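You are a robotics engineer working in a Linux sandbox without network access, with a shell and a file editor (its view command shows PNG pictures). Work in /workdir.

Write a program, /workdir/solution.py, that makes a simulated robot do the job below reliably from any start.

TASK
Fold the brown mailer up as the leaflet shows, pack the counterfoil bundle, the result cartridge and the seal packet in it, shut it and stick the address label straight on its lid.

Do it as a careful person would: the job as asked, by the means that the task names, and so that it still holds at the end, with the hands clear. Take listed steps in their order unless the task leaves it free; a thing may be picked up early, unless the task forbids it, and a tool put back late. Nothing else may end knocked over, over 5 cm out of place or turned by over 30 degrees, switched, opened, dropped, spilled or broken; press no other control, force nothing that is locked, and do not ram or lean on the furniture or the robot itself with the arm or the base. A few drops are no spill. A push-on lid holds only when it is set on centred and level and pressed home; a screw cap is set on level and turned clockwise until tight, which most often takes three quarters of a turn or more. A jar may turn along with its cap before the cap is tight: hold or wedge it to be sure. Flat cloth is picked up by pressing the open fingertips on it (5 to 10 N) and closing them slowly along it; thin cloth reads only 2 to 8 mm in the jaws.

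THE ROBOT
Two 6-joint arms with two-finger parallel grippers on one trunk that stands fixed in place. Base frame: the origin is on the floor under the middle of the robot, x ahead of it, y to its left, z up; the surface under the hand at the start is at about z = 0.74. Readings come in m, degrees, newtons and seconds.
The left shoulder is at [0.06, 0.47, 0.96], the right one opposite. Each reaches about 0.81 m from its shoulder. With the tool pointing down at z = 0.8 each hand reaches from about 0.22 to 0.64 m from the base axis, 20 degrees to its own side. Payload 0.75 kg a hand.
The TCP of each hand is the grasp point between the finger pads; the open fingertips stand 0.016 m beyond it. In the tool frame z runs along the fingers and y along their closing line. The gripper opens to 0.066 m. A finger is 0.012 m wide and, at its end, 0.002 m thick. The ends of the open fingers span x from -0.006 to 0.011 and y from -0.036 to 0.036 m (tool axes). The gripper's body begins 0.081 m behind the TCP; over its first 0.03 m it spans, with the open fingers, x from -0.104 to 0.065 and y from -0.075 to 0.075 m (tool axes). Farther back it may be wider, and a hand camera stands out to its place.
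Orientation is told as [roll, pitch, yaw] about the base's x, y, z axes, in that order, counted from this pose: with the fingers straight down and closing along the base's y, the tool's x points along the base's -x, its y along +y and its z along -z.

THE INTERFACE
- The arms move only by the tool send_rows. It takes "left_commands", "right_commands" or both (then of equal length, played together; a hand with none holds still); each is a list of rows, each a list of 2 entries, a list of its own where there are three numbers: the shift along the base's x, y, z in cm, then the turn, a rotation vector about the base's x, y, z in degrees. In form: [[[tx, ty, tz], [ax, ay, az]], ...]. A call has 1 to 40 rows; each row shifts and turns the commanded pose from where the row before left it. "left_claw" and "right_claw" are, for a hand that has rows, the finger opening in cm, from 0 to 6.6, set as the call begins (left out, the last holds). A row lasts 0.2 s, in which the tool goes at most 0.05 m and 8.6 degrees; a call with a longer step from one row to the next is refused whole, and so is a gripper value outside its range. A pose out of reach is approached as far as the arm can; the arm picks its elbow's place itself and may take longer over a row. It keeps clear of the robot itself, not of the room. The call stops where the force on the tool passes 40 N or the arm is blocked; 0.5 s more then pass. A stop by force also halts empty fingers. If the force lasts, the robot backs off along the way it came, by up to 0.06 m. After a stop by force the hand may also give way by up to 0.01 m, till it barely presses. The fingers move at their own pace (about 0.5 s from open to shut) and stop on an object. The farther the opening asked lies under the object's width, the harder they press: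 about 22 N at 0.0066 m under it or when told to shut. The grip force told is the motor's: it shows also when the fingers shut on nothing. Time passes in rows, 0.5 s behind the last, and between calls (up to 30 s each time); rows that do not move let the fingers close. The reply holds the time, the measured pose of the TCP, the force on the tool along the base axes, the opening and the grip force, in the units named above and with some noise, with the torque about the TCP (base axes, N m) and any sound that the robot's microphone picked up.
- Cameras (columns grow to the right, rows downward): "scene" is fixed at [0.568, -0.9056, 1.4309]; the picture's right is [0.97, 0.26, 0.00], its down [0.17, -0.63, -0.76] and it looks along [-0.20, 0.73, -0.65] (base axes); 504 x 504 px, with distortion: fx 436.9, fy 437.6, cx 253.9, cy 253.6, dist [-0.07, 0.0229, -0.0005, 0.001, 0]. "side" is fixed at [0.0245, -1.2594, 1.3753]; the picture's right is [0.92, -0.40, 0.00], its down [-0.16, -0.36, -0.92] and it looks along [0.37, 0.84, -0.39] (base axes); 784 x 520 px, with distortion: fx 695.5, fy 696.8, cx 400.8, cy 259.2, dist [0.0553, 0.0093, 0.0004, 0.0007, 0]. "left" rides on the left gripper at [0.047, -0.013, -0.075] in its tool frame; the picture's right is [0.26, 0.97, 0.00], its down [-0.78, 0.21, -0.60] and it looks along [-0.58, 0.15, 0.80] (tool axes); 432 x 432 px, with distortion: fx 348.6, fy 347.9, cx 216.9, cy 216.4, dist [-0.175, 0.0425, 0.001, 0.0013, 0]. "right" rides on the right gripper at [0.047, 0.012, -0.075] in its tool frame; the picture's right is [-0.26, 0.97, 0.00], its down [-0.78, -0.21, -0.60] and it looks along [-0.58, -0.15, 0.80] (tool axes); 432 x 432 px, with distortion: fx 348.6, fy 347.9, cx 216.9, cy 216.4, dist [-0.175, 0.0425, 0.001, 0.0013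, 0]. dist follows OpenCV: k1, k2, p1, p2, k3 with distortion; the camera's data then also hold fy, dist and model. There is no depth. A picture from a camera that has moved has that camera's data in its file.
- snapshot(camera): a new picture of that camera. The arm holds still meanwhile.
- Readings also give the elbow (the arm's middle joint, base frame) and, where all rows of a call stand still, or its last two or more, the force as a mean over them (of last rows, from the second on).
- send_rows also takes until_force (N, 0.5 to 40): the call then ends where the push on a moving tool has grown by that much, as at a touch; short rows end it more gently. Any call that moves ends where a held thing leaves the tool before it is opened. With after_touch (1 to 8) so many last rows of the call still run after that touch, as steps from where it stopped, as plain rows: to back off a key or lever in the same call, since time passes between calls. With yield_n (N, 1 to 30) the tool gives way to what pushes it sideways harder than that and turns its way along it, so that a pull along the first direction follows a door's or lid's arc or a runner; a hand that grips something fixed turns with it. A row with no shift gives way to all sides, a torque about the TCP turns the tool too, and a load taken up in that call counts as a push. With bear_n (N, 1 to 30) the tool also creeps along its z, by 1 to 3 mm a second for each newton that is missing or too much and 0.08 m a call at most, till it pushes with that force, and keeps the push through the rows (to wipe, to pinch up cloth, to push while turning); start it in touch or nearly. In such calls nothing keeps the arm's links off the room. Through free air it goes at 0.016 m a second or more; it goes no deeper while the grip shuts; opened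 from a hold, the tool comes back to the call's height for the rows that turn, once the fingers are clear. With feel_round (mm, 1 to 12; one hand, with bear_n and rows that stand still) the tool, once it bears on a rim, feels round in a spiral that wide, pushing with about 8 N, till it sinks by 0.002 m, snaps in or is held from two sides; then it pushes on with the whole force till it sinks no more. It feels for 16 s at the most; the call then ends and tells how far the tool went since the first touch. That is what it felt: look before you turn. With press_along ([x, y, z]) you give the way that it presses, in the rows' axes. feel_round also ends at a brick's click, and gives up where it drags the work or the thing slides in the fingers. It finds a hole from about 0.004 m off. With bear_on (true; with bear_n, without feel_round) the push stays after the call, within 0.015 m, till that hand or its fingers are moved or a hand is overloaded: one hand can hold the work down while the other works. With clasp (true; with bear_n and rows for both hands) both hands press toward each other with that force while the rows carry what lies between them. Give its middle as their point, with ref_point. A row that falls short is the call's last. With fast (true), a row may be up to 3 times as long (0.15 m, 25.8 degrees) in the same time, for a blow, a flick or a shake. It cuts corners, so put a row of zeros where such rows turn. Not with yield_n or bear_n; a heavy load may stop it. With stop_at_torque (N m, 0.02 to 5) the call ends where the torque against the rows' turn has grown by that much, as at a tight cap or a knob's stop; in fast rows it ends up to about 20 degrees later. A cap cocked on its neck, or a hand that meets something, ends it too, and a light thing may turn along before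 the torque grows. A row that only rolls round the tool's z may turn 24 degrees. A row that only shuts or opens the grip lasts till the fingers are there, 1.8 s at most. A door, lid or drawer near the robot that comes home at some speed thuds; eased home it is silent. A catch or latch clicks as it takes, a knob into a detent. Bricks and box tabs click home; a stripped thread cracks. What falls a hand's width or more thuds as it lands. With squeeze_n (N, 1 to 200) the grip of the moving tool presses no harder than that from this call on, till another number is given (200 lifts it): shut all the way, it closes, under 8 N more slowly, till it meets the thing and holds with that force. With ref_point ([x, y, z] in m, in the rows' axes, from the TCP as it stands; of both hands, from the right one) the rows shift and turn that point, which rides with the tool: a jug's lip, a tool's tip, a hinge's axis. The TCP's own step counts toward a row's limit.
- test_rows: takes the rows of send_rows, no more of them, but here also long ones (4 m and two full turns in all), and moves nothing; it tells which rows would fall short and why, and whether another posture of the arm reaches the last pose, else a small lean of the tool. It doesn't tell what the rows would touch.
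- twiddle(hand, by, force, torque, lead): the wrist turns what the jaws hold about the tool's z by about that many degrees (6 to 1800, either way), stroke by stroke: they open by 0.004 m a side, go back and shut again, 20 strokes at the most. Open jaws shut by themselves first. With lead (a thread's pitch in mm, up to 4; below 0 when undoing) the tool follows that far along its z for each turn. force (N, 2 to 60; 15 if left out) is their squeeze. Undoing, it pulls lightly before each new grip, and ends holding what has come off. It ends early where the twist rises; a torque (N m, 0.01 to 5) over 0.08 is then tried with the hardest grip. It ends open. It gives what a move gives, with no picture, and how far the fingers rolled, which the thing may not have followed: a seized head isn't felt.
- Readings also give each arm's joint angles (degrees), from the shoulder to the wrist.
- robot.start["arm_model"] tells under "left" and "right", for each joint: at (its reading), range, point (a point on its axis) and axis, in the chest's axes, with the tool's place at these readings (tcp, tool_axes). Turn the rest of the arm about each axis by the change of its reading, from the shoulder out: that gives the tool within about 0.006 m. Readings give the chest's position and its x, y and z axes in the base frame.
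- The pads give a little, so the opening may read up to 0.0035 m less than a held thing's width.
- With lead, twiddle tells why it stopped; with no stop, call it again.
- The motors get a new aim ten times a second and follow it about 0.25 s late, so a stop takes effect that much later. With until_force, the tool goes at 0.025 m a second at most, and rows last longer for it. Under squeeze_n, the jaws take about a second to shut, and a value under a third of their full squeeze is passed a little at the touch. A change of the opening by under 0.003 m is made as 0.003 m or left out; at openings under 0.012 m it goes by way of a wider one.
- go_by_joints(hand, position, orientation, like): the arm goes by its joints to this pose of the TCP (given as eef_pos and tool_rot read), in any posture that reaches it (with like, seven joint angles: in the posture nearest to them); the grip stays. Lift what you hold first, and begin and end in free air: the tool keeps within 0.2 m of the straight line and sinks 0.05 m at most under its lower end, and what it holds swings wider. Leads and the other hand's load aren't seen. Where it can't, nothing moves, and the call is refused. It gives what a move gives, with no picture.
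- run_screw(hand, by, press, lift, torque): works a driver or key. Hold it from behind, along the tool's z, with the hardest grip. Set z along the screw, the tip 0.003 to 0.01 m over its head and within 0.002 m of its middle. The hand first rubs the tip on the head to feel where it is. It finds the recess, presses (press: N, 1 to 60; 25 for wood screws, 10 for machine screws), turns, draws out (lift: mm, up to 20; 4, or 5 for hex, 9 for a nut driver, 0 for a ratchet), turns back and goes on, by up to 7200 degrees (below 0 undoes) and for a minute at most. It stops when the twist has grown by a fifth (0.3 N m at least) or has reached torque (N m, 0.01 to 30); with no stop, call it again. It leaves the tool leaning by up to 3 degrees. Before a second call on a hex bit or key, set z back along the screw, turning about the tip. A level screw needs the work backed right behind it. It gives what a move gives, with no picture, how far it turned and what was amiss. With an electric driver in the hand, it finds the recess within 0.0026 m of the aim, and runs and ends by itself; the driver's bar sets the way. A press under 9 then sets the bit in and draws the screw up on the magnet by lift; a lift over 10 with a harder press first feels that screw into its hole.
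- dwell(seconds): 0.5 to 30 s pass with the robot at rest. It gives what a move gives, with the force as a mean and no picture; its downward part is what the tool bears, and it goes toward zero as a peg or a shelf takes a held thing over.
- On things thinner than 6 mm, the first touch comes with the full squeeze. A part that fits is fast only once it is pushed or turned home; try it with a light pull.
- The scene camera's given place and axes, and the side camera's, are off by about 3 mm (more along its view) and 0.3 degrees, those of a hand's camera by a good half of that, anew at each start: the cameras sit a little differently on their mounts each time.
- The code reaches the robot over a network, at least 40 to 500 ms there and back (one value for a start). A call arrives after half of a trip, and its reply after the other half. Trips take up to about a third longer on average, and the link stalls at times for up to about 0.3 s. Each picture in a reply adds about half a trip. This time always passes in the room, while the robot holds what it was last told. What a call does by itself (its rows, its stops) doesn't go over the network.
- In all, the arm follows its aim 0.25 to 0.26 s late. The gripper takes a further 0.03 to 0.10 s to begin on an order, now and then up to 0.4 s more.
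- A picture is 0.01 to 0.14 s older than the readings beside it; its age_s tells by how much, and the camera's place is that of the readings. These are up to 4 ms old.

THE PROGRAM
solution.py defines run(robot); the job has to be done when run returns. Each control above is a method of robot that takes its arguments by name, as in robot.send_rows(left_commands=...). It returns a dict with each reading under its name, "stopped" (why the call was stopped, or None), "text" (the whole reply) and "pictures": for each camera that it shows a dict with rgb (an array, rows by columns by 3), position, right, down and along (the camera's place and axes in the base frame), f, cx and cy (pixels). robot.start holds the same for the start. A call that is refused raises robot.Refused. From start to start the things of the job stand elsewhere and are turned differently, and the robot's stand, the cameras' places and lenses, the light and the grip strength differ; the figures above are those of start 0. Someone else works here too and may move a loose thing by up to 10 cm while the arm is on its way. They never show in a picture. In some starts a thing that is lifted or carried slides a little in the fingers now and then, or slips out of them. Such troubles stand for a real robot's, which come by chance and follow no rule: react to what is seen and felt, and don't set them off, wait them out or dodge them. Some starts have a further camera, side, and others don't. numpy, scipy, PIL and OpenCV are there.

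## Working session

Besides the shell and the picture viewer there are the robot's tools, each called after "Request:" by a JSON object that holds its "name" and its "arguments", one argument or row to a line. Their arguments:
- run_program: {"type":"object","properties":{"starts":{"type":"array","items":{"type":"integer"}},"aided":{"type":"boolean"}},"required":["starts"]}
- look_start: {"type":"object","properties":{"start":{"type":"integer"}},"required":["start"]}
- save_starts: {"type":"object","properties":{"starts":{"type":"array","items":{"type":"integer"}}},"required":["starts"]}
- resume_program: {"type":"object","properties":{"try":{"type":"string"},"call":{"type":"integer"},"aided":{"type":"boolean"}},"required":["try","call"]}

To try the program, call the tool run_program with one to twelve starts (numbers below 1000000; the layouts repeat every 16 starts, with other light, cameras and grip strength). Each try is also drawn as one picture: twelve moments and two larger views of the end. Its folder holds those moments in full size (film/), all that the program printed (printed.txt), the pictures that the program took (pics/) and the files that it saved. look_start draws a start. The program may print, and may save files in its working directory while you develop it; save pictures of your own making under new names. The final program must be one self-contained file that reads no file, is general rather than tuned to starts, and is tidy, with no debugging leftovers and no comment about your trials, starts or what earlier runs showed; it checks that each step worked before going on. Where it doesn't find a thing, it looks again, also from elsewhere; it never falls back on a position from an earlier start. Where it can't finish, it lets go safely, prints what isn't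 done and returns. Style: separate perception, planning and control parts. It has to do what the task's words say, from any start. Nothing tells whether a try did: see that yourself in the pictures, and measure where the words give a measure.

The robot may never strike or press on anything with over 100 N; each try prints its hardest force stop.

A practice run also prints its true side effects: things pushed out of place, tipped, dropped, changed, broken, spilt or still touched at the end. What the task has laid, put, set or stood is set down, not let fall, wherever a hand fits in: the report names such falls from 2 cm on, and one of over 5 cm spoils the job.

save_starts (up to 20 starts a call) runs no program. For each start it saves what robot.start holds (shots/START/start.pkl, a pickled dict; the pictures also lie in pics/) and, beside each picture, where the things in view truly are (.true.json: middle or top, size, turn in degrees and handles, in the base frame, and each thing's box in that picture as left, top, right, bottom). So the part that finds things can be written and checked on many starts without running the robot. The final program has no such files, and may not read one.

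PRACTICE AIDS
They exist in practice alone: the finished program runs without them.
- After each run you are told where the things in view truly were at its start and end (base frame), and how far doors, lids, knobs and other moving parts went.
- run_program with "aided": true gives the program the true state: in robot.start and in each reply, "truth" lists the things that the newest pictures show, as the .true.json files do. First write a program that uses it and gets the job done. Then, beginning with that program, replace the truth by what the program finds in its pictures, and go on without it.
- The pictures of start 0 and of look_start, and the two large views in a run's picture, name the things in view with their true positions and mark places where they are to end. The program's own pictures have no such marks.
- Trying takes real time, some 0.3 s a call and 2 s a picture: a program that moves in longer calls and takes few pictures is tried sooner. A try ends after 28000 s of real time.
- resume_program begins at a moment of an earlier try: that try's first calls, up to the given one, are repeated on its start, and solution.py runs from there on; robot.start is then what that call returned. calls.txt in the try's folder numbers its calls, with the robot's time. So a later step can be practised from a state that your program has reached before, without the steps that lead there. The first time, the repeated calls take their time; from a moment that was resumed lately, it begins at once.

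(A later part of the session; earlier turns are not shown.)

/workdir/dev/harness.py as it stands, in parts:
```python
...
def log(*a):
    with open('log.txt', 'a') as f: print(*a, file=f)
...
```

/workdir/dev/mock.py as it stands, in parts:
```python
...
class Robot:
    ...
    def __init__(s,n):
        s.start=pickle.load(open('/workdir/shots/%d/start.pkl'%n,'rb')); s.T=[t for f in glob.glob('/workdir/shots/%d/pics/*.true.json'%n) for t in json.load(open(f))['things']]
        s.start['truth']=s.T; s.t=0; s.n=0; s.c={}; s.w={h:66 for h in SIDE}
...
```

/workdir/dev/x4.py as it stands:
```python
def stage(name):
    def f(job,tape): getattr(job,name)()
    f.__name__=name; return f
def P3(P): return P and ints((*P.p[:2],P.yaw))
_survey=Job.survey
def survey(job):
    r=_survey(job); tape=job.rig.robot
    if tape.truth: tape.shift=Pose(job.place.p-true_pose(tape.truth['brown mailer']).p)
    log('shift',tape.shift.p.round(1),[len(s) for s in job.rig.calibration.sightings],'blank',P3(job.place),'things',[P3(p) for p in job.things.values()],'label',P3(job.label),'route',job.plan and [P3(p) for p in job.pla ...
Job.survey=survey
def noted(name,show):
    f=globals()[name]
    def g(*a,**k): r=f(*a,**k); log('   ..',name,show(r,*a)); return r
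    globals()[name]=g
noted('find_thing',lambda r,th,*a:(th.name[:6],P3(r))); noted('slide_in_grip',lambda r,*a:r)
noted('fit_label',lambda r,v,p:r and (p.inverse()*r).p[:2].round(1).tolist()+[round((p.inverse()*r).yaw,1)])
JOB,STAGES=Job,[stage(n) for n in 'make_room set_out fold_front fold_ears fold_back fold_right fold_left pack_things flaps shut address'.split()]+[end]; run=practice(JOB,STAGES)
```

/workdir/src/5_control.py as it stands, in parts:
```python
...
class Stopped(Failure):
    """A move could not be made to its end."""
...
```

```bash
cd /workdir && cat dev/mock.py | cut -c1-260
```

```text
"""mock.py LAYOUT [DQ key | random seed >= 100] [limit]: dry run; clearances of the commanded poses"""
import sys,os,pickle,json,glob,inspect
LAY,KEY,LIM=(list(map(int,sys.argv[1:]))+[3,3,20][len(sys.argv)-1:])[:3]
d='/workdir/tmp/mock%d'%((LAY+KEY)%2); os.makedirs(d,exist_ok=True); os.chdir(d); os.system('rm -f *')
exec(open('/workdir/solution.py').read())
rng=np.random.default_rng(KEY); DQ=pickle.load(open('/workdir/tmp/dq.pkl','rb')).get(KEY) or {h:(KEY>=100)*rng.uniform(-1,1,6)*vec(1.4,.6,.6,4.6,2.6,4.6) for h in SIDE}
def blocks(w):
    B={'rail':((-15,-75,-95),(20,75,-62)),'plate':((-30,-50,-95),(35,50,-81)),'cam':((42,-25,-87),(67,25,-63)),'dummy':((-110,-23,-138),(-72,23,-92)),'motor':((-72,-25,-135),(25,25,-95)),'wrist':((-35,-35,-230),(35,35,-135))}
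    for k,z in enumerate((16,2,-12,-27,-42)):
        t=min(1,(16-z+7)/58); x0,x1,y=-1-25*t,9+19*t,2.5+23.5*t; z0=z-15 if k<4 else -62
        B['f+%d'%k]=((x0,w/2,z0),(x1,w/2+y,z)); B['f-%d'%k]=((x0,-w/2-y,z0),(x1,-w/2,z))
    return list(B),np.array(list(B.values()),float)
U=np.array([p for p in product(np.linspace(0,1,13),repeat=3) if sum(c in (0,1) for c in p)>=2])
def apart(P,W):
    N,B={},{}; best=(99,'','')
    for h in SIDE: N[h],B[h]=blocks(W[h])
    for h in SIDE:
        o=OTHER[h]; Q=P[o].inner(P[h].outer(B[h][:,:1]+U*(B[h][:,1:]-B[h][:,:1])))[:,:,None]
        D=norm(np.maximum(0,np.maximum(B[o][:,0]-Q,Q-B[o][:,1]))); i,_,j=np.unravel_index(D.argmin(),D.shape)
        best=min(best,(D.min(),*((N[h][i],N[o][j]) if h=='left' else (N[o][j],N[h][i]))))
    return best
def who():
    f=inspect.currentframe().f_back; o=[]
    while f and len(o)<2:
        if f.f_code.co_name not in ('call','move','go','both','grip','send_rows','travel','note','go_by_joints','anchor','insist','f'): o.append(f.f_code.co_name)
        f=f.f_back
    return '<'.join(o)
WORST={}
def note(kind,v,*more):
    k=kind,who()
    if v<WORST.get(k,(1e9,))[0]: WORST[k]=(round(v),r.n+1,*more)
class Robot:
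    class Refused(Exception): pass
    def __init__(s,n):
        s.start=pickle.load(open('/workdir/shots/%d/start.pkl'%n,'rb')); s.T=[t for f in glob.glob('/workdir/shots/%d/pics/*.true.json'%n) for t in json.load(open(f))['things']]
        s.start['truth']=s.T; s.t=0; s.n=0; s.c={}; s.w={h:66 for h in SIDE}
    def reply(s):
        r={k:v for k,v in s.start.items() if k!='pictures'}; s.t+=.8; s.n+=1; r.update(text='time click',stopped=None,time=s.t)
        for h in SIDE:
            P=ROBOT.inverse()*tcp_pose(h,s.rig.arms[h].aim_q); r.update({h+'_eef_pos':P.p/1000,h+'_tool_rot':Rotation.from_matrix(P.R@TOOL_DOWN).as_euler('xyz',degrees=True),h+'_grip_width':s.w[h]/1000})
        return r
    def send_rows(s,**k):
        for h in SIDE: s.w[h]=max(k.get(h+'_claw',s.w[h]/10)*10,41 if k.get('squeeze_n')==GENTLE_GRIP else 5)
        n=max(len(k.get(h+'_commands',[])) for h in SIDE)
        for i in range(n):
            for h in SIDE:
                if h+'_commands' not in k: continue
                a,b=k[h+'_commands'][i]; assert norm(a)<=5 and norm(b)<=8.6,(a,b)
                q0=joint_angles(h,ROBOT*s.c[h]); s.c[h]=Pose(s.c[h].p+10*np.array(a),turn(b)@s.c[h].R); q=joint_angles(h,ROBOT*s.c[h])
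                if q is None or q0 is None: note('COMMAND OUT OF REACH',0,h); continue
                if abs(q-q0).max()>25: note('fast joint',-abs(q-q0).max(),h,q0.round(),q.round())
                B=blocks(s.w[h])[1]; Q=tcp_pose(h,q).outer(B[:,:1]+U*(B[:,1:]-B[:,:1])); c=np.hypot(np.maximum(Q[...,1]-172,0),np.maximum(Q[...,2]-75,0)).min()
                if c<14: note('platform',c,h)
            if (i%2 or i==n-1) and norm(s.c['left'].p-s.c['right'].p)<260:
                e=apart(s.c,s.w)
                if e[0]<LIM: note('hands',*e,'row',i+1)
                if os.environ.get('TRACE')==str(s.n+1): print(i+1,e)
        s.t+=.2*n
        return s.reply()
    def go_by_joints(s,hand,position,orientation,**k):
        s.c[hand]=Pose(1000*np.array(position),Rotation.from_euler('xyz',orientation,degrees=True).as_matrix()@TOOL_DOWN); return s.reply()
    def test_rows(s,right_commands):
        R=s.c['right'].R
        for a,b in right_commands: R=turn(b)@R
        return {'text':'short by' if LAY==7 and (ROBOT.R@R)[1,2]>.08 else 'ok'}
    def dwell(s,seconds): s.t+=seconds; return s.reply()
    def snapshot(s,camera): s.n+=1; return {'pictures':{camera:s.start['pictures'][camera]},'truth':s.T}
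r=Robot(LAY); _init=Rig.__init__
def init(s,robot): r.rig=s; _init(s,robot); s.calibration.joints=DQ
Rig.__init__=init
TT={t['name']:true_pose(t) for t in r.T if 'yaw' in t and 'centre' in t}; AT={th:TT[th.name]*Pose.flat(0,0,90) for th in THINGS}
def see(s,v): s.sightings=[[]]; return TT['brown mailer']
Calibration.see_blank=see; _slide=Folder.slide_to
def slide(s,goal,*a):
    rise=s.rise; n=[0]
    def count():
        rise(); n[0]+=1
        if n[0]==2: s.place=goal
    s.rise=count; _slide(s,goal,*a); del s.rise
Folder.slide_to=slide
def near(s):
    s.agreement=1
    if 'front wall' in s.names and s.angles['front wall']<10: s.angles['front wall']+=5
    return s
MailerFit.near=near
find_thing=lambda th,*a:AT[th]; slide_in_grip=lambda *a:0; fit_label=lambda v,p:p; find_label=lambda v:TT['address label']*Pose(75*Z)
bare_bench=lambda v,c:(MAP[...,1]>235)&((MAP[...,1]<700)|(MAP[...,0]<0))&(MAP[...,0]>min(-320,min(p.p[0] for p in AT.values())-60))
_put=Packer.put_down; _in=Packer.lies_in_box
def put(s,th,c): _put(s,th,c); AT[th]=c.goal
Packer.put_down=put; Packer.lies_in_box=lambda s,t:_in(s,t) or 1
run(r); print('mock',r.n,'calls',round(r.t),'s',os.popen('grep -e EXC -e ^shift log.txt | sed s/.*route//').read().strip())
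for k,v in WORST.items(): print(' ',*k,*v)
```

```bash
cd /workdir && cat mockall; cat >> dev/x4.py <<'E'
def _stop_init(s,*a): Exception.__init__(s,*a); log('   !! Stopped',a,[t.name for t in traceback.extract_stack()[-6:-1]])
Stopped.__init__=_stop_init
E
./build x4; python3 dev/mock.py 0; grep "Stopped" tmp/mock1/log.txt | head -3
```

```text
#!/bin/bash
cd /workdir; for k in 0 1; do (for n in $(seq $k 2 15); do python3 dev/mock.py $n ${1:-8} ${2:-0} 2>&1 | sed -E "s/^mock [0-9]+ calls [0-9]+ s \[[^]]*\]//" | grep . > tmp/mock_$n.txt; done) & done; wait; for n in $(seq 0 15); do [ -s tmp/mock_$n.txt ] && echo "-- $n $(cat tmp/mock_$n.txt | cut -c1-250)"; done
mock 519 calls 1005 s ['0,402,0', '0,372,0']
  hands send<raise_back 18 238 rail rail row 6
  hands send<seat_tab 11 315 rail rail row 3
  hands send<let_go 19 299 rail rail row 1
  hands send<drag_pressed 12 470 rail rail row 16
  hands send<rise 18 473 rail rail row 2
  hands send<lay_label 16 487 f-0 dummy row 8
```

```bash
cd /workdir && ./mockall 8 5 2>&1 | tail -20
```

```text
-- 9   hands send<raise_back 5 241 rail rail row 1
  hands send<let_go 2 297 rail rail row 8
  hands send<seat_tab 0 313 rail rail row 1
-- 10   hands send<raise_back 5 230 rail rail row 1
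  hands send<let_go 2 286 rail rail row 8
  hands send<seat_tab 0 302 rail rail row 1
-- 11   hands send<raise_back 5 229 rail rail row 1
  hands send<let_go 2 285 rail rail row 8
  hands send<seat_tab 0 301 rail rail row 1
-- 12   hands send<raise_back 5 216 rail rail row 1
  hands send<let_go 2 272 rail rail row 8
  hands send<seat_tab 0 288 rail rail row 1
-- 13   hands send<raise_back 5 263 rail rail row 1
  hands send<let_go 2 319 rail rail row 8
  hands send<seat_tab 0 335 rail rail row 1
-- 14   hands send<let_go 3 283 rail rail row 8
  hands send<seat_tab 0 299 rail rail row 1
-- 15   hands send<raise_back 5 216 rail rail row 1
  hands send<let_go 2 272 rail rail row 8
  hands send<seat_tab 0 288 rail rail row 1
```

Request:
{"name": "run_program", "arguments": {
  "starts": [35,20,24,29,30,31,43,44],
  "aided": true
}}

```text
start 35: the program ran to its end; ended at 1000 s after 490 calls; force stops 0; side effects: none; picture: runs/078_start35/film.png
truly, at the start (base frame, m): brown mailer middle [0.337, -0.001, 0.741], turned -89.0 degrees; counterfoil bundle middle [0.413, 0.277, 0.748], turned 15.0 degrees; brown mailer inside top [0.341, -0.001, 0.743], turned -89.0 degrees; result cartridge middle [0.472, 0.382, 0.748], turned -10.0 degrees; seal packet middle [0.528, 0.241, 0.748], turned 38.0 degrees; address label middle [0.43, -0.353, 0.815], turned -99.0 degrees; brown mailer right outer wall middle [0.338, -0.122, 0.741], turned to -0.0 degrees (shut 90.0, open 0.0); brown mailer left inner wall middle [0.334, 0.191, 0.741], turned to -0.0 degrees (shut 90.0, open 0.0); brown mailer right back ear middle [0.42, -0.108, 0.741], turned to 0.0 degrees (shut 90.0, open 0.0); brown mailer back wall middle [0.421, 0.0, 0.741], turned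 to -0.0 degrees (shut 90.0, open 0.0); brown mailer right wall top middle [0.338, -0.158, 0.741], turned to -0.0 degrees (shut 90.0, open 0.0); brown mailer right front ear middle [0.255, -0.11, 0.741], turned to -0.0 degrees (shut 90.0, open 0.0); brown mailer left wall top middle [0.335, 0.156, 0.741], turned to -0.0 degrees (shut 90.0, open 0.0); brown mailer front wall middle [0.253, -0.002, 0.741], turned to -0.0 degrees (shut 90.0, open 0.0); brown mailer left back ear middle [0.418, 0.107, 0.741], turned to 0.0 degrees (shut 90.0, open 0.0); brown mailer right inner wall middle [0.339, -0.193, 0.741], turned to -0.0 degrees (shut 90.0, open 0.0)
truly, at the end (base frame, m): brown mailer middle [0.383, 0.014, 0.741], turned -91.0 degrees; counterfoil bundle middle [0.387, 0.014, 0.768], turned -1.0 degrees; brown mailer inside top [0.387, 0.014, 0.743], turned -91.0 degrees; result cartridge middle [0.386, 0.041, 0.751], turned 177.0 degrees; seal packet middle [0.386, -0.013, 0.751], turned 179.0 degrees; address label middle [0.381, -0.005, 0.806], turned -92.0 degrees; brown mailer lid middle [0.383, 0.014, 0.804], turned to 91.5 degrees (shut 90.0, open 0.0); brown mailer right wall top middle [0.381, -0.071, 0.806], turned to 93.3 degrees (shut 90.0, open 0.0); brown mailer front wall middle [0.331, 0.015, 0.774], turned to 89.2 degrees (shut 90.0, open 0.0); brown mailer tuck flap middle [0.334, 0.015, 0.773], turned to 88.1 degrees (shut 90.0, open 0.0); brown mailer left wall top middle [0.385, 0.099, 0.806], turned to 94.1 degrees (shut 90.0, open 0.0); brown mailer right lid wing middle [0.383, -0.058, 0.781], turned to 103.2 degrees (shut 90.0, open 0.0); brown mailer right front ear middle [0.352, -0.07, 0.773], turned to 89.4 degrees (shut 90.0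, open 0.0); brown mailer right inner wall middle [0.381, -0.067, 0.774], turned to 86.1 degrees (shut 90.0, open 0.0); brown mailer left lid wing middle [0.387, 0.087, 0.781], turned to 99.8 degrees (shut 90.0, open 0.0); brown mailer right outer wall middle [0.381, -0.075, 0.774], turned to 89.6 degrees (shut 90.0, open 0.0)
truly, parts that move: brown mailer right outer wall turns from 90 (shut) to 0 (open) degrees: -0 at the start, -0 to 90.4 on the way, 89.6 at the end; brown mailer left inner wall turns from 90 (shut) to 0 (open) degrees: -0 at the start, -0 to 110.9 on the way, 85.3 at the end; brown mailer right back ear turns from 90 (shut) to 0 (open) degrees: 0 at the start, 0 to 172 on the way, 89.5 at the end; brown mailer back wall turns from 90 (shut) to 0 (open) degrees: -0 at the start, -0 to 91.2 on the way, 91.2 at the end; brown mailer right wall top turns from 90 (shut) to 0 (open) degrees: -0 at the start, -0.1 to 99.7 on the way, 93.3 at the end; brown mailer right front ear turns from 90 (shut) to 0 (open) degrees: -0 at the start, -38.4 to 172 on the way, 89.4 at the end; brown mailer left wall top turns from 90 (shut) to 0 (open) degrees: -0 at the start, -0.1 to 99.6 on the way, 94.1 at the end; brown mailer front wall turns from 90 (shut) to 0 (open) degrees: -0 at the start, -0 to 149.4 on the way, 89.2 at the end

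start 20: the program ran to its end; ended at 525 s after 295 calls; force stops 0; side effects: returns box left back ear is still touched; picture: runs/078_start20/film.png
truly, at the start (base frame, m): brown mailer middle [0.382, 0.169, 0.741], turned -94.0 degrees; counterfoil bundle middle [0.297, 0.482, 0.748], turned -121.0 degrees; brown mailer inside top [0.385, 0.169, 0.743], turned -94.0 degrees; result cartridge middle [0.515, 0.362, 0.748], turned -143.0 degrees; seal packet middle [0.553, 0.475, 0.748], turned -101.0 degrees; address label middle [0.508, -0.284, 0.815], turned -94.0 degrees; brown mailer right front ear middle [0.292, 0.067, 0.741], turned to -0.0 degrees (shut 90.0, open 0.0); brown mailer right outer wall middle [0.373, 0.048, 0.741], turned to -0.0 degrees (shut 90.0, open 0.0); brown mailer right wall top middle [0.37, 0.012, 0.741], turned to -0.0 degrees (shut 90.0, open 0.0); brown mailer right inner wall middle [0.368, -0.022, 0.741], turned to -0.0 degrees (shut 90.0, open 0.0); brown mailer front wall middle [0.298, 0.175, 0.741], turned to 0.0 degrees (shut 90.0, open 0.0); brown mailer right back ear middle [0.456, 0.056, 0.741], turned to 0.0 degrees (shut 90.0, open 0.0); brown mailer left inner wall middle [0.395, 0.36, 0.741], turned to -0.0 degrees (shut 90.0, open 0.0); brown mailer left wall top middle [0.393, 0.325, 0.741], turned to -0.0 degrees (shut 90.0, open 0.0); brown mailer left outer wall middle [0.39, 0.29, 0.741], turned to -0.0 degrees (shut 90.0, open 0.0); brown mailer back wall middle [0.465, 0.163, 0.741], turned to -0.0 degrees (shut 90.0, open 0.0)
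truly, at the end (base frame, m): brown mailer middle [0.387, 0.0, 0.746], turned -88.0 degrees; counterfoil bundle middle [0.297, 0.482, 0.748], turned -121.0 degrees; brown mailer inside top [0.391, 0.0, 0.748], turned -88.0 degrees; result cartridge middle [0.515, 0.362, 0.748], turned -143.0 degrees; seal packet middle [0.553, 0.475, 0.748], turned -101.0 degrees; address label middle [0.508, -0.284, 0.815], turned -94.0 degrees; brown mailer left back ear middle [0.411, 0.087, 0.78], turned to 87.1 degrees (shut 90.0, open 0.0); brown mailer left front ear middle [0.352, 0.083, 0.775], turned to 90.6 degrees (shut 90.0, open 0.0); brown mailer left outer wall middle [0.381, 0.117, 0.76], turned to 26.1 degrees (shut 90.0, open 0.0); brown mailer left wall top middle [0.379, 0.149, 0.776], turned to 2.6 degrees (shut 90.0, open 0.0); brown mailer left lid wing middle [0.431, 0.103, 0.864], turned to 0.0 degrees (shut 90.0, open 0.0); brown mailer left inner wall middle [0.376, 0.178, 0.795], turned to 6.8 degrees (shut 90.0, open 0.0); brown mailer back wall middle [0.438, 0.002, 0.783], turned to 87.3 degrees (shut 90.0, open 0.0); brown mailer lid middle [0.435, 0.002, 0.865], turned to 0.0 degrees (shut 90.0, open 0.0); brown mailer front wall middle [0.333, -0.002, 0.774], turned to 88.3 degrees (shut 90.0, open 0.0); brown mailer right inner wall middle [0.391, -0.178, 0.797], turned to 4.8 degrees (shut 90.0, open 0.0)
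truly, parts that move: brown mailer right front ear turns from 90 (shut) to 0 (open) degrees: -0 at the start, -36.5 to 172 on the way, 90.1 at the end; brown mailer right outer wall turns from 90 (shut) to 0 (open) degrees: -0 at the start, -0 to 62.9 on the way, 26.3 at the end; brown mailer right wall top turns from 90 (shut) to 0 (open) degrees: -0 at the start, -0.2 to 18.1 on the way, 5.6 at the end; brown mailer right inner wall turns from 90 (shut) to 0 (open) degrees: -0 at the start, -0 to 17.8 on the way, 4.8 at the end; brown mailer front wall turns from 90 (shut) to 0 (open) degrees: 0 at the start, 0 to 149 on the way, 88.3 at the end; brown mailer right back ear turns from 90 (shut) to 0 (open) degrees: 0 at the start, 0 to 172 on the way, 88.5 at the end; brown mailer left inner wall turns from 90 (shut) to 0 (open) degrees: -0 at the start, -0 to 21.1 on the way, 6.8 at the end; brown mailer left wall top turns from 90 (shut) to 0 (open) degrees: -0 at the start, -0.3 to 15 on the way, 2.6 at the end

start 24: the program ran to its end; ended at 862 s after 404 calls; force stops 0; side effects: returns box left back ear is still touched; picture: runs/078_start24/film.png
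truly, at the start (base frame, m): brown mailer middle [0.336, -0.104, 0.741], turned -92.0 degrees; counterfoil bundle middle [0.583, 0.135, 0.748], turned 47.0 degrees; brown mailer inside top [0.34, -0.104, 0.743], turned -92.0 degrees; result cartridge middle [0.342, 0.187, 0.748], turned -136.0 degrees; seal packet middle [0.476, 0.134, 0.748], turned 42.0 degrees; address label middle [0.341, -0.48, 0.815], turned -67.0 degrees; brown mailer right back ear middle [0.414, -0.215, 0.741], turned to 0.0 degrees (shut 90.0, open 0.0); brown mailer left inner wall middle [0.344, 0.088, 0.741], turned to -0.0 degrees (shut 90.0, open 0.0); brown mailer right wall top middle [0.329, -0.261, 0.741], turned to -0.0 degrees (shut 90.0, open 0.0); brown mailer left wall top middle [0.343, 0.053, 0.741], turned to -0.0 degrees (shut 90.0, open 0.0); brown mailer right outer wall middle [0.331, -0.225, 0.741], turned to -0.0 degrees (shut 90.0, open 0.0); brown mailer right inner wall middle [0.328, -0.296, 0.741], turned to -0.0 degrees (shut 90.0, open 0.0); brown mailer left outer wall middle [0.341, 0.017, 0.741], turned to -0.0 degrees (shut 90.0, open 0.0); brown mailer right lid wing middle [0.498, -0.212, 0.741], turned to 0.0 degrees (shut 90.0, open 0.0); brown mailer left front ear middle [0.258, 0.007, 0.741], turned to -0.0 degrees (shut 90.0, open 0.0); brown mailer left back ear middle [0.423, 0.0, 0.741], turned to 0.0 degrees (shut 90.0, open 0.0)
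truly, at the end (base frame, m): brown mailer middle [0.382, 0.021, 0.741], turned -92.0 degrees; counterfoil bundle middle [0.638, 0.18, 0.748], turned -14.0 degrees; brown mailer inside top [0.386, 0.021, 0.743], turned -92.0 degrees; result cartridge middle [0.276, 0.249, 0.748], turned -104.0 degrees; seal packet middle [0.525, 0.211, 0.748], turned 165.0 degrees; address label middle [0.341, -0.48, 0.815], turned -67.0 degrees; brown mailer left back ear middle [0.413, 0.103, 0.771], turned to 96.3 degrees (shut 90.0, open 0.0); brown mailer left front ear middle [0.355, 0.107, 0.773], turned to 91.2 degrees (shut 90.0, open 0.0); brown mailer left outer wall middle [0.386, 0.139, 0.756], turned to 27.2 degrees (shut 90.0, open 0.0); brown mailer left wall top middle [0.387, 0.171, 0.773], turned to 1.1 degrees (shut 90.0, open 0.0); brown mailer left lid wing middle [0.441, 0.12, 0.856], turned to 0.0 degrees (shut 90.0, open 0.0); brown mailer back wall middle [0.432, 0.02, 0.774], turned to 92.7 degrees (shut 90.0, open 0.0); brown mailer left inner wall middle [0.388, 0.199, 0.793], turned to 6.7 degrees (shut 90.0, open 0.0); brown mailer front wall middle [0.33, 0.023, 0.774], turned to 87.8 degrees (shut 90.0, open 0.0); brown mailer lid middle [0.438, 0.02, 0.856], turned to -11.1 degrees (shut 90.0, open 0.0); brown mailer right wall top middle [0.378, -0.107, 0.796], turned to 47.6 degrees (shut 90.0, open 0.0)
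truly, parts that move: brown mailer right back ear turns from 90 (shut) to 0 (open) degrees: 0 at the start, 0 to 172 on the way, 89 at the end; brown mailer left inner wall turns from 90 (shut) to 0 (open) degrees: -0 at the start, -0 to 20.7 on the way, 6.7 at the end; brown mailer right wall top turns from 90 (shut) to 0 (open) degrees: -0 at the start, -0.2 to 99.6 on the way, 47.6 at the end; brown mailer left wall top turns from 90 (shut) to 0 (open) degrees: -0 at the start, -0.4 to 14.9 on the way, 1.1 at the end; brown mailer right outer wall turns from 90 (shut) to 0 (open) degrees: -0 at the start, -0 to 90.4 on the way, 51.2 at the end; brown mailer right inner wall turns from 90 (shut) to 0 (open) degrees: -0 at the start, -0 to 130.9 on the way, 71.9 at the end; brown mailer left outer wall turns from 90 (shut) to 0 (open) degrees: -0 at the start, -0 to 65.2 on the way, 27.2 at the end; brown mailer right lid wing turns from 90 (shut) to 0 (open) degrees: 0 at the start, -1.5 to 4.3 on the way, 4.3 at the end

start 29: the program ran to its end; ended at 787 s after 374 calls; force stops 1, the hardest at 40 N; side effects: returns box left back ear is still touched; picture: runs/078_start29/film.png
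truly, at the start (base frame, m): brown mailer middle [0.42, -0.024, 0.741], turned 43.0 degrees; counterfoil bundle middle [0.442, 0.365, 0.748], turned -74.0 degrees; brown mailer inside top [0.418, -0.021, 0.743], turned 43.0 degrees; result cartridge middle [0.28, 0.377, 0.748], turned 41.0 degrees; seal packet middle [0.563, 0.278, 0.748], turned -127.0 degrees; address label middle [0.52, -0.289, 0.815], turned -53.0 degrees; brown mailer left back ear middle [0.285, -0.036, 0.741], turned to 0.0 degrees (shut 90.0, open 0.0); brown mailer left outer wall middle [0.332, -0.106, 0.741], turned to -0.0 degrees (shut 90.0, open 0.0); brown mailer left wall top middle [0.305, -0.13, 0.741], turned to -0.0 degrees (shut 90.0, open 0.0); brown mailer left inner wall middle [0.28, -0.154, 0.741], turned to -0.0 degrees (shut 90.0, open 0.0); brown mailer right lid wing middle [0.382, 0.167, 0.741], turned to 0.0 degrees (shut 90.0, open 0.0); brown mailer left lid wing middle [0.234, 0.03, 0.741], turned to 0.0 degrees (shut 90.0, open 0.0); brown mailer tuck flap middle [0.254, 0.156, 0.741], turned to -0.0 degrees (shut 90.0, open 0.0); brown mailer left front ear middle [0.397, -0.158, 0.741], turned to -0.0 degrees (shut 90.0, open 0.0); brown mailer back wall middle [0.363, 0.038, 0.741], turned to -0.0 degrees (shut 90.0, open 0.0); brown mailer lid middle [0.307, 0.098, 0.741], turned to -0.0 degrees (shut 90.0, open 0.0)
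truly, at the end (base frame, m): brown mailer middle [0.393, 0.02, 0.741], turned -93.0 degrees; counterfoil bundle middle [0.442, 0.365, 0.748], turned -74.0 degrees; brown mailer inside top [0.397, 0.02, 0.743], turned -93.0 degrees; result cartridge middle [0.28, 0.377, 0.748], turned 41.0 degrees; seal packet middle [0.586, 0.296, 0.748], turned -135.0 degrees; address label middle [0.52, -0.289, 0.815], turned -53.0 degrees; brown mailer left back ear middle [0.425, 0.101, 0.771], turned to 96.9 degrees (shut 90.0, open 0.0); brown mailer left front ear middle [0.368, 0.107, 0.774], turned to 89.7 degrees (shut 90.0, open 0.0); brown mailer left outer wall middle [0.4, 0.138, 0.756], turned to 26.5 degrees (shut 90.0, open 0.0); brown mailer left wall top middle [0.402, 0.17, 0.772], turned to 5.5 degrees (shut 90.0, open 0.0); brown mailer left lid wing middle [0.445, 0.118, 0.856], turned to 0.0 degrees (shut 90.0, open 0.0); brown mailer back wall middle [0.443, 0.018, 0.774], turned to 92.7 degrees (shut 90.0, open 0.0); brown mailer left inner wall middle [0.403, 0.198, 0.793], turned to 4.9 degrees (shut 90.0, open 0.0); brown mailer front wall middle [0.34, 0.023, 0.774], turned to 87.0 degrees (shut 90.0, open 0.0); brown mailer lid middle [0.44, 0.018, 0.856], turned to -0.2 degrees (shut 90.0, open 0.0); brown mailer tuck flap middle [0.436, 0.018, 0.935], turned to 0.0 degrees (shut 90.0, open 0.0)
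truly, parts that move: brown mailer left back ear turns from 90 (shut) to 0 (open) degrees: 0 at the start, 0 to 172 on the way, 96.9 at the end; brown mailer left outer wall turns from 90 (shut) to 0 (open) degrees: -0 at the start, -0 to 62.9 on the way, 26.5 at the end; brown mailer left wall top turns from 90 (shut) to 0 (open) degrees: -0 at the start, -0.2 to 18.2 on the way, 5.5 at the end; brown mailer left inner wall turns from 90 (shut) to 0 (open) degrees: -0 at the start, -0 to 17.9 on the way, 4.9 at the end; brown mailer right lid wing turns from 90 (shut) to 0 (open) degrees: 0 at the start, -1.1 to 0.1 on the way, -1.1 at the end; brown mailer left lid wing turns from 90 (shut) to 0 (open) degrees: 0 at the start, 0 to 0.1 on the way, 0 at the end; brown mailer tuck flap turns from 90 (shut) to 0 (open) degrees: -0 at the start, -0 to -0 on the way, 0 at the end; brown mailer left front ear turns from 90 (shut) to 0 (open) degrees: -0 at the start, -26 to 172 on the way, 89.7 at the end

start 30: the program ran to its end; ended at 658 s after 336 calls; force stops 0; side effects: returns box left back ear is still touched; picture: runs/078_start30/film.png
truly, at the start (base frame, m): brown mailer middle [0.337, 0.061, 0.741], turned -39.0 degrees; counterfoil bundle middle [0.278, 0.395, 0.748], turned -95.0 degrees; brown mailer inside top [0.34, 0.064, 0.743], turned -39.0 degrees; result cartridge middle [0.574, 0.463, 0.748], turned -122.0 degrees; seal packet middle [0.475, 0.476, 0.748], turned -88.0 degrees; address label middle [0.422, -0.224, 0.815], turned -111.0 degrees; brown mailer front wall middle [0.284, -0.003, 0.741], turned to 0.0 degrees (shut 90.0, open 0.0); brown mailer left front ear middle [0.202, 0.066, 0.741], turned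 to -0.0 degrees (shut 90.0, open 0.0); brown mailer right front ear middle [0.368, -0.071, 0.741], turned to -0.0 degrees (shut 90.0, open 0.0); brown mailer left outer wall middle [0.244, 0.138, 0.741], turned to -0.0 degrees (shut 90.0, open 0.0); brown mailer right outer wall middle [0.43, -0.016, 0.741], turned to -0.0 degrees (shut 90.0, open 0.0); brown mailer back wall middle [0.391, 0.126, 0.741], turned to -0.0 degrees (shut 90.0, open 0.0); brown mailer left wall top middle [0.216, 0.161, 0.741], turned to -0.0 degrees (shut 90.0, open 0.0); brown mailer left lid wing middle [0.365, 0.254, 0.741], turned to 0.0 degrees (shut 90.0, open 0.0); brown mailer right wall top middle [0.458, -0.039, 0.741], turned to -0.0 degrees (shut 90.0, open 0.0); brown mailer left back ear middle [0.306, 0.193, 0.741], turned to 0.0 degrees (shut 90.0, open 0.0)
truly, at the end (base frame, m): brown mailer middle [0.381, 0.064, 0.748], turned -88.0 degrees; counterfoil bundle middle [0.278, 0.395, 0.748], turned -95.0 degrees; brown mailer inside top [0.385, 0.064, 0.75], turned -88.0 degrees; result cartridge middle [0.574, 0.463, 0.748], turned -122.0 degrees; seal packet middle [0.475, 0.476, 0.748], turned -88.0 degrees; address label middle [0.422, -0.224, 0.815], turned -111.0 degrees; brown mailer left back ear middle [0.404, 0.151, 0.783], turned to 87.8 degrees (shut 90.0, open 0.0); brown mailer left front ear middle [0.345, 0.147, 0.775], turned to 91.6 degrees (shut 90.0, open 0.0); brown mailer left outer wall middle [0.375, 0.182, 0.76], turned to 24.0 degrees (shut 90.0, open 0.0); brown mailer left lid wing middle [0.421, 0.168, 0.867], turned to 0.1 degrees (shut 90.0, open 0.0); brown mailer left wall top middle [0.372, 0.215, 0.775], turned to 10.4 degrees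 (shut 90.0, open 0.0); brown mailer left inner wall middle [0.368, 0.243, 0.795], turned to 1.2 degrees (shut 90.0, open 0.0); brown mailer back wall middle [0.43, 0.066, 0.786], turned to 87.1 degrees (shut 90.0, open 0.0); brown mailer lid middle [0.425, 0.067, 0.868], turned to 0.0 degrees (shut 90.0, open 0.0); brown mailer front wall middle [0.326, 0.062, 0.774], turned to 89.0 degrees (shut 90.0, open 0.0); brown mailer tuck flap middle [0.421, 0.067, 0.947], turned to -0.0 degrees (shut 90.0, open 0.0)
truly, parts that move: brown mailer front wall turns from 90 (shut) to 0 (open) degrees: 0 at the start, 0 to 150.9 on the way, 89 at the end; brown mailer left front ear turns from 90 (shut) to 0 (open) degrees: -0 at the start, -44.2 to 172 on the way, 91.6 at the end; brown mailer right front ear turns from 90 (shut) to 0 (open) degrees: -0 at the start, -44.2 to 172 on the way, 92.1 at the end; brown mailer left outer wall turns from 90 (shut) to 0 (open) degrees: -0 at the start, -0 to 60.3 on the way, 24 at the end; brown mailer right outer wall turns from 90 (shut) to 0 (open) degrees: -0 at the start, -0 to 63.1 on the way, 26.4 at the end; brown mailer back wall turns from 90 (shut) to 0 (open) degrees: -0 at the start, -0 to 92.7 on the way, 87.1 at the end; brown mailer left wall top turns from 90 (shut) to 0 (open) degrees: -0 at the start, -0.3 to 23.6 on the way, 10.4 at the end; brown mailer left lid wing turns from 90 (shut) to 0 (open) degrees: 0 at the start, 0 to 0.1 on the way, 0.1 at the end

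start 31: the program ran to its end; ended at 989 s after 487 calls; force stops 0; side effects: none; picture: runs/078_start31/film.png
truly, at the start (base frame, m): brown mailer middle [0.332, 0.036, 0.741], turned -87.0 degrees; counterfoil bundle middle [0.602, 0.215, 0.748], turned 37.0 degrees; brown mailer inside top [0.336, 0.036, 0.743], turned -87.0 degrees; result cartridge middle [0.462, 0.295, 0.748], turned 29.0 degrees; seal packet middle [0.322, 0.326, 0.748], turned -110.0 degrees; address label middle [0.487, -0.379, 0.815], turned -92.0 degrees; brown mailer right outer wall middle [0.339, -0.085, 0.741], turned to -0.0 degrees (shut 90.0, open 0.0); brown mailer right wall top middle [0.341, -0.121, 0.741], turned to -0.0 degrees (shut 90.0, open 0.0); brown mailer right back ear middle [0.42, -0.067, 0.741], turned to 0.0 degrees (shut 90.0, open 0.0); brown mailer right inner wall middle [0.343, -0.155, 0.741], turned to -0.0 degrees (shut 90.0, open 0.0); brown mailer right front ear middle [0.256, -0.076, 0.741], turned to -0.0 degrees (shut 90.0, open 0.0); brown mailer back wall middle [0.416, 0.041, 0.741], turned to -0.0 degrees (shut 90.0, open 0.0); brown mailer front wall middle [0.248, 0.031, 0.741], turned to 0.0 degrees (shut 90.0, open 0.0); brown mailer right lid wing middle [0.503, -0.055, 0.741], turned to 0.0 degrees (shut 90.0, open 0.0); brown mailer left inner wall middle [0.321, 0.228, 0.741], turned to -0.0 degrees (shut 90.0, open 0.0); brown mailer left wall top middle [0.323, 0.193, 0.741], turned to -0.0 degrees (shut 90.0, open 0.0)
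truly, at the end (base frame, m): brown mailer middle [0.39, 0.003, 0.741], turned -91.0 degrees; counterfoil bundle middle [0.392, 0.002, 0.768], turned -1.0 degrees; brown mailer inside top [0.394, 0.003, 0.743], turned -91.0 degrees; result cartridge middle [0.389, 0.03, 0.751], turned -2.0 degrees; seal packet middle [0.39, -0.024, 0.751], turned 179.0 degrees; address label middle [0.389, -0.016, 0.806], turned -91.0 degrees; brown mailer lid middle [0.39, 0.003, 0.804], turned to 91.5 degrees (shut 90.0, open 0.0); brown mailer right wall top middle [0.388, -0.082, 0.806], turned to 90.8 degrees (shut 90.0, open 0.0); brown mailer front wall middle [0.338, 0.004, 0.774], turned to 89.2 degrees (shut 90.0, open 0.0); brown mailer tuck flap middle [0.341, 0.004, 0.773], turned to 88.1 degrees (shut 90.0, open 0.0); brown mailer left wall top middle [0.391, 0.088, 0.806], turned to 94.7 degrees (shut 90.0, open 0.0); brown mailer right lid wing middle [0.39, -0.068, 0.781], turned to 103.2 degrees (shut 90.0, open 0.0); brown mailer right front ear middle [0.359, -0.081, 0.773], turned to 89.4 degrees (shut 90.0, open 0.0); brown mailer right inner wall middle [0.388, -0.078, 0.775], turned to 88.6 degrees (shut 90.0, open 0.0); brown mailer right outer wall middle [0.388, -0.085, 0.774], turned to 89.6 degrees (shut 90.0, open 0.0); brown mailer left lid wing middle [0.392, 0.076, 0.781], turned to 100.0 degrees (shut 90.0, open 0.0)
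truly, parts that move: brown mailer right outer wall turns from 90 (shut) to 0 (open) degrees: -0 at the start, -0 to 90.4 on the way, 89.6 at the end; brown mailer right wall top turns from 90 (shut) to 0 (open) degrees: -0 at the start, -0.1 to 99.4 on the way, 90.8 at the end; brown mailer right back ear turns from 90 (shut) to 0 (open) degrees: 0 at the start, 0 to 172 on the way, 89.5 at the end; brown mailer right inner wall turns from 90 (shut) to 0 (open) degrees: -0 at the start, -0 to 111.4 on the way, 88.6 at the end; brown mailer right front ear turns from 90 (shut) to 0 (open) degrees: -0 at the start, -51 to 172 on the way, 89.4 at the end; brown mailer back wall turns from 90 (shut) to 0 (open) degrees: -0 at the start, -0 to 91.2 on the way, 91.2 at the end; brown mailer front wall turns from 90 (shut) to 0 (open) degrees: 0 at the start, 0 to 152.7 on the way, 89.2 at the end; brown mailer right lid wing turns from 90 (shut) to 0 (open) degrees: 0 at the start, -0.8 to 172 on the way, 103.2 at the end

start 43: the program ran to its end; ended at 1015 s after 513 calls; force stops 0; side effects: none; picture: runs/078_start43/film.png
truly, at the start (base frame, m): brown mailer middle [0.376, -0.013, 0.741], turned -52.0 degrees; counterfoil bundle middle [0.432, 0.277, 0.748], turned -93.0 degrees; brown mailer inside top [0.379, -0.011, 0.743], turned -52.0 degrees; result cartridge middle [0.317, 0.323, 0.748], turned -52.0 degrees; seal packet middle [0.53, 0.315, 0.748], turned 5.0 degrees; address label middle [0.593, -0.252, 0.815], turned -62.0 degrees; brown mailer front wall middle [0.31, -0.065, 0.741], turned to 0.0 degrees (shut 90.0, open 0.0); brown mailer left back ear middle [0.375, 0.122, 0.741], turned to 0.0 degrees (shut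 90.0, open 0.0); brown mailer left lid wing middle [0.445, 0.168, 0.741], turned to 0.0 degrees (shut 90.0, open 0.0); brown mailer left inner wall middle [0.258, 0.138, 0.741], turned to -0.0 degrees (shut 90.0, open 0.0); brown mailer left wall top middle [0.28, 0.11, 0.741], turned to -0.0 degrees (shut 90.0, open 0.0); brown mailer right front ear middle [0.377, -0.149, 0.741], turned to -0.0 degrees (shut 90.0, open 0.0); brown mailer right outer wall middle [0.451, -0.109, 0.741], turned to -0.0 degrees (shut 90.0, open 0.0); brown mailer left front ear middle [0.245, 0.02, 0.741], turned to -0.0 degrees (shut 90.0, open 0.0); brown mailer back wall middle [0.442, 0.038, 0.741], turned to -0.0 degrees (shut 90.0, open 0.0); brown mailer left outer wall middle [0.302, 0.082, 0.741], turned to -0.0 degrees (shut 90.0, open 0.0)
truly, at the end (base frame, m): brown mailer middle [0.395, 0.006, 0.741], turned -87.0 degrees; counterfoil bundle middle [0.399, 0.005, 0.768], turned -178.0 degrees; brown mailer inside top [0.399, 0.006, 0.743], turned -87.0 degrees; result cartridge middle [0.395, 0.033, 0.751], turned -179.0 degrees; seal packet middle [0.399, -0.02, 0.751], turned 2.0 degrees; address label middle [0.399, -0.015, 0.806], turned -88.0 degrees; brown mailer lid middle [0.395, 0.006, 0.804], turned to 91.5 degrees (shut 90.0, open 0.0); brown mailer right wall top middle [0.399, -0.079, 0.807], turned to 90.1 degrees (shut 90.0, open 0.0); brown mailer front wall middle [0.343, 0.004, 0.774], turned to 89.2 degrees (shut 90.0, open 0.0); brown mailer tuck flap middle [0.346, 0.004, 0.773], turned to 88.1 degrees (shut 90.0, open 0.0); brown mailer right lid wing middle [0.4, -0.065, 0.781], turned to 103.2 degrees (shut 90.0, open 0.0); brown mailer left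 wall top middle [0.391, 0.091, 0.806], turned to 94.7 degrees (shut 90.0, open 0.0); brown mailer right front ear middle [0.369, -0.08, 0.773], turned to 89.4 degrees (shut 90.0, open 0.0); brown mailer right inner wall middle [0.398, -0.075, 0.775], turned to 89.2 degrees (shut 90.0, open 0.0); brown mailer right outer wall middle [0.399, -0.082, 0.774], turned to 89.6 degrees (shut 90.0, open 0.0); brown mailer left lid wing middle [0.393, 0.079, 0.781], turned to 99.8 degrees (shut 90.0, open 0.0)
truly, parts that move: brown mailer front wall turns from 90 (shut) to 0 (open) degrees: 0 at the start, 0 to 150 on the way, 89.2 at the end; brown mailer left back ear turns from 90 (shut) to 0 (open) degrees: 0 at the start, 0 to 172 on the way, 89.5 at the end; brown mailer left lid wing turns from 90 (shut) to 0 (open) degrees: 0 at the start, 0 to 172 on the way, 99.8 at the end; brown mailer left inner wall turns from 90 (shut) to 0 (open) degrees: -0 at the start, -0 to 111 on the way, 84.7 at the end; brown mailer left wall top turns from 90 (shut) to 0 (open) degrees: -0 at the start, -0.1 to 99.6 on the way, 94.7 at the end; brown mailer right front ear turns from 90 (shut) to 0 (open) degrees: -0 at the start, -40.7 to 172 on the way, 89.4 at the end; brown mailer right outer wall turns from 90 (shut) to 0 (open) degrees: -0 at the start, -0 to 90.4 on the way, 89.6 at the end; brown mailer left front ear turns from 90 (shut) to 0 (open) degrees: -0 at the start, -40.7 to 172 on the way, 89.5 at the end

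start 44: the program ran to its end; ended at 1148 s after 508 calls; force stops 0; side effects: none; picture: runs/078_start44/film.png
truly, at the start (base frame, m): brown mailer middle [0.345, -0.046, 0.741], turned -53.0 degrees; counterfoil bundle middle [0.44, 0.389, 0.748], turned -6.0 degrees; brown mailer inside top [0.349, -0.043, 0.743], turned -53.0 degrees; result cartridge middle [0.27, 0.313, 0.748], turned 54.0 degrees; seal packet middle [0.56, 0.235, 0.748], turned 133.0 degrees; address label middle [0.505, -0.373, 0.815], turned -70.0 degrees; brown mailer front wall middle [0.279, -0.096, 0.741], turned to 0.0 degrees (shut 90.0, open 0.0); brown mailer left front ear middle [0.215, -0.009, 0.741], turned to -0.0 degrees (shut 90.0, open 0.0); brown mailer left outer wall middle [0.272, 0.051, 0.741], turned to -0.0 degrees (shut 90.0, open 0.0); brown mailer left back ear middle [0.346, 0.09, 0.741], turned to 0.0 degrees (shut 90.0, open 0.0); brown mailer left wall top middle [0.251, 0.08, 0.741], turned to -0.0 degrees (shut 90.0, open 0.0); brown mailer right front ear middle [0.344, -0.181, 0.741], turned to -0.0 degrees (shut 90.0, open 0.0); brown mailer left inner wall middle [0.23, 0.108, 0.741], turned to -0.0 degrees (shut 90.0, open 0.0); brown mailer back wall middle [0.413, 0.005, 0.741], turned to -0.0 degrees (shut 90.0, open 0.0); brown mailer left lid wing middle [0.417, 0.135, 0.741], turned to 0.0 degrees (shut 90.0, open 0.0); brown mailer right outer wall middle [0.418, -0.142, 0.741], turned to -0.0 degrees (shut 90.0, open 0.0)
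truly, at the end (base frame, m): brown mailer middle [0.391, 0.012, 0.741], turned -94.0 degrees; counterfoil bundle middle [0.394, 0.01, 0.768], turned 177.0 degrees; brown mailer inside top [0.395, 0.011, 0.743], turned -94.0 degrees; result cartridge middle [0.394, 0.037, 0.751], turned 174.0 degrees; seal packet middle [0.39, -0.016, 0.751], turned 176.0 degrees; address label middle [0.389, -0.008, 0.806], turned -95.0 degrees; brown mailer lid middle [0.391, 0.012, 0.804], turned to 91.5 degrees (shut 90.0, open 0.0); brown mailer right wall top middle [0.385, -0.073, 0.806], turned to 92.7 degrees (shut 90.0, open 0.0); brown mailer front wall middle [0.339, 0.015, 0.774], turned to 89.2 degrees (shut 90.0, open 0.0); brown mailer tuck flap middle [0.342, 0.015, 0.773], turned to 88.1 degrees (shut 90.0, open 0.0); brown mailer left wall top middle [0.397, 0.097, 0.806], turned to 94.0 degrees (shut 90.0, open 0.0); brown mailer right lid wing middle [0.387, -0.06, 0.781], turned to 103.2 degrees (shut 90.0, open 0.0); brown mailer right front ear middle [0.355, -0.071, 0.773], turned to 89.4 degrees (shut 90.0, open 0.0); brown mailer right inner wall middle [0.385, -0.07, 0.775], turned to 86.7 degrees (shut 90.0, open 0.0); brown mailer right outer wall middle [0.384, -0.077, 0.774], turned to 89.6 degrees (shut 90.0, open 0.0); brown mailer left lid wing middle [0.398, 0.084, 0.781], turned to 100.4 degrees (shut 90.0, open 0.0)
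truly, parts that move: brown mailer front wall turns from 90 (shut) to 0 (open) degrees: 0 at the start, 0 to 151.3 on the way, 89.2 at the end; brown mailer left front ear turns from 90 (shut) to 0 (open) degrees: -0 at the start, -45.9 to 172 on the way, 89.5 at the end; brown mailer left outer wall turns from 90 (shut) to 0 (open) degrees: -0 at the start, -0 to 90.4 on the way, 89.6 at the end; brown mailer left back ear turns from 90 (shut) to 0 (open) degrees: 0 at the start, 0 to 172 on the way, 89.5 at the end; brown mailer left wall top turns from 90 (shut) to 0 (open) degrees: -0 at the start, -0.2 to 99.5 on the way, 94 at the end; brown mailer right front ear turns from 90 (shut) to 0 (open) degrees: -0 at the start, -45.9 to 172 on the way, 89.4 at the end; brown mailer left inner wall turns from 90 (shut) to 0 (open) degrees: -0 at the start, -0 to 111.1 on the way, 85.4 at the end; brown mailer back wall turns from 90 (shut) to 0 (open) degrees: -0 at the start, -0 to 91.4 on the way, 91.2 at the end
```

```bash
cd /workdir; for s in 20 30; do echo "#### $s"; W=175 ./st 078_start$s fold_back | head -50; done
```

```text
#### 20
== fold_back at call 208
212  SEE ag0.93 err -0.2,1.1,-0.4 
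215 raise_back |L -84,64,42 e1,-2,0 F-7,-8,1 w2 |R 85,65,40 e0,1,-2 F4,-3,2 w2 | lbe=90
216 raise_back |L -86,32,39 e0,-3,1 F5,3,6 w2 |R 85,36,38 e2,-1,0 F-2,1,6 w2 | lbe=88 bw=43 box=2,374,-1
219 raise_back |L -89,67,52 e-2,1,-2 F-5,-8,0 w16 |
220 raise_back |L -85,68,53 e1,0,-1 F-2,-3,0 w2 | box=2,372,0
221 raise_back |L -85,60,54 e1,-1,0 F7,7,2 w2 |R 85,32,34 e1,-1,-1 F5,-4,17 w2 | rbe=91 bw=49
222 raise_back |L -85,52,55 e1,-2,0 F8,5,3 w2 |R 85,27,29 e1,-2,-2 F4,-3,14 w2 | bw=57
223 raise_back |L -85,44,54 e1,-2,1 F7,5,6 w2 |R 85,21,23 e1,-3,-4 F4,-3,13 w2 | bw=67
225 raise_back |R 84,22,24 e0,-2,-2 F3,-2,1 w16 | rbe=88
227 raise_back |L -86,34,52 e0,3,5 F6,5,12 w2 | bw=78
229  SEE ag0.88 err -3.1,0.3,-0.2 bw~77
231 push |L -86,31,51 e-1,0,4 F5,4,15 w2 | bw=80
233 push |L -86,28,49 e0,-3,2 F3,2,17 w2 | bw=83
234 push |L -86,26,47 e0,-5,1 F2,1,15 w2 | bw=86
235 push |L -86,23,45 e0,-8,-1 F2,1,16 w2 | bw=89
238  SEE ag0.94 err -3.1,0.8,0.0 bw~90
244 push |L -86,22,44 e0,-9,-2 F2,0,9 w2 | bw=91
257  SEE ag0.95 err -3.1,0.7,0.5 
259 push |L -87,22,44 e-4,-5,-2 F1,0,2 w2 | box=0,379,3
263 push |L -86,21,45 e-4,-4,-1 F-4,-4,1 w2 | box=-1,381,3
266  SEE ag0.85 err -2.0,-0.3,0.2 riw~5
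275  SEE ag0.88 err -3.2,0.7,-0.1 fw~88
277 push |L -86,21,47 e-3,-1,0 F2,0,0 w2 | box=0,383,2 tilt=2
281 push |L -87,21,48 e-3,1,1 F-1,0,0 w2 | bw=89 box=0,385,2
285  SEE ag0.80 err -4.7,0.9,0.8 
288 push |L -86,21,49 e-3,4,2 F1,0,0 w2 | box=-1,389,3
293 push |L -86,20,51 e-3,5,5 F3,0,-1 w2 | bw=87 tilt=4
EXC Failure('the back wall does not come upright') [('f', 2295), ('fold_back', 2160), ('insist', 1278), ('raise_back', 1648)]
#### 30
== fold_back at call 244
248  SEE ag0.93 err 1.2,0.5,0.1 
251 raise_back |L -85,63,41 e0,-1,-1 F-4,-5,2 w2 |R 89,64,35 e0,-1,-6 F2,-2,4 w2 | rbe=84 box=-61,365,0
252 raise_back |L -84,35,38 e2,-3,0 F0,-1,13 w2 |R 86,36,35 e2,-2,-3 F-8,3,1 w2 | rbe=89 bw=43 box=-60,359,0
255 raise_back |L -88,66,54 e-1,0,0 F-5,-6,2 w16 |
257 raise_back |L -84,65,54 e1,-3,-1 F6,4,1 w2 |R 85,36,33 e1,-2,-2 F3,-3,16 w2 | rbe=91 row=26 bw=45 box=-59,353,1
258 raise_back |L -84,58,55 e1,-3,1 F4,5,4 w2 |R 85,30,28 e1,-3,-3 F5,-4,14 w2 | bw=52
259 raise_back |L -84,49,55 e2,-3,2 F4,3,10 w2 |R 84,25,23 e1,-4,-4 F5,-5,15 w2 | bw=61
261 raise_back |R 84,28,23 e1,-2,-3 F-1,0,1 w16 | rbe=89
263 raise_back |L -85,39,54 e2,2,8 F2,2,17 w2 | bw=73
265  SEE ag0.87 err -1.4,0.1,-1.0 bw~73
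269 push |L -84,36,53 e1,-1,6 F2,2,21 w2 | bw=76
270 push |L -84,33,51 e1,-5,4 F0,0,22 w2 | bw=80
271 push |L -84,29,49 e1,-9,2 F0,-1,22 w2 | bw=84
272 push |L -84,24,45 e1,-13,-1 F0,-4,22 w2 | bw=89
273 push |L -84,22,43 e1,-16,-3 F-2,-4,20 w2 | bw=92
275  SEE ag0.91 err -1.9,0.2,-0.9 bw~92
284 push |L -85,21,43 e1,-15,-4 F0,-5,10 w2 | box=-59,355,2
286 push |L -85,22,42 e-1,-12,-4 F-2,-4,6 w2 | lbe=87 box=-60,359,3
287 push |L -85,21,43 e-4,-7,-4 F1,-1,4 w2 | box=-63,366,4
292 push |L -86,21,43 e-5,-6,-4 F0,-1,3 w2 | low=24
294  SEE ag0.94 err -1.7,-0.0,-0.3 
299 push |L -85,21,44 e-6,-3,-2 F0,0,1 w2 | box=-65,370,4
302 push |L -86,21,45 e-4,-2,-1 F-3,-1,0 w2 | box=-63,371,4 tilt=2
305  SEE ag0.87 err -2.8,-0.0,-0.8 
309 push |L -85,21,46 e-5,0,-1 F-1,-1,-1 w2 | box=-64,373,4
312 push |L -85,21,47 e-4,2,1 F2,1,0 w2 | bw=90 box=-63,375,4
317 push |L -85,20,49 e-3,4,2 F1,0,-2 w2 | tilt=4
323  SEE ag0.67 err -0.4,-0.3,-0.7 fw~86
327 push |L -85,20,51 e-2,5,4 F-1,0,-2 w2 | bw=88
328 push |L -85,21,53 e-1,6,7 F2,0,0 w2 | box=-61,378,3 tilt=6
EXC Failure('the mailer is lost from sight') [('f', 2295), ('fold_back', 2160), ('insist', 1278), ('raise_back', 1643), ('locating', 2279), ('locate', 1392)]
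```

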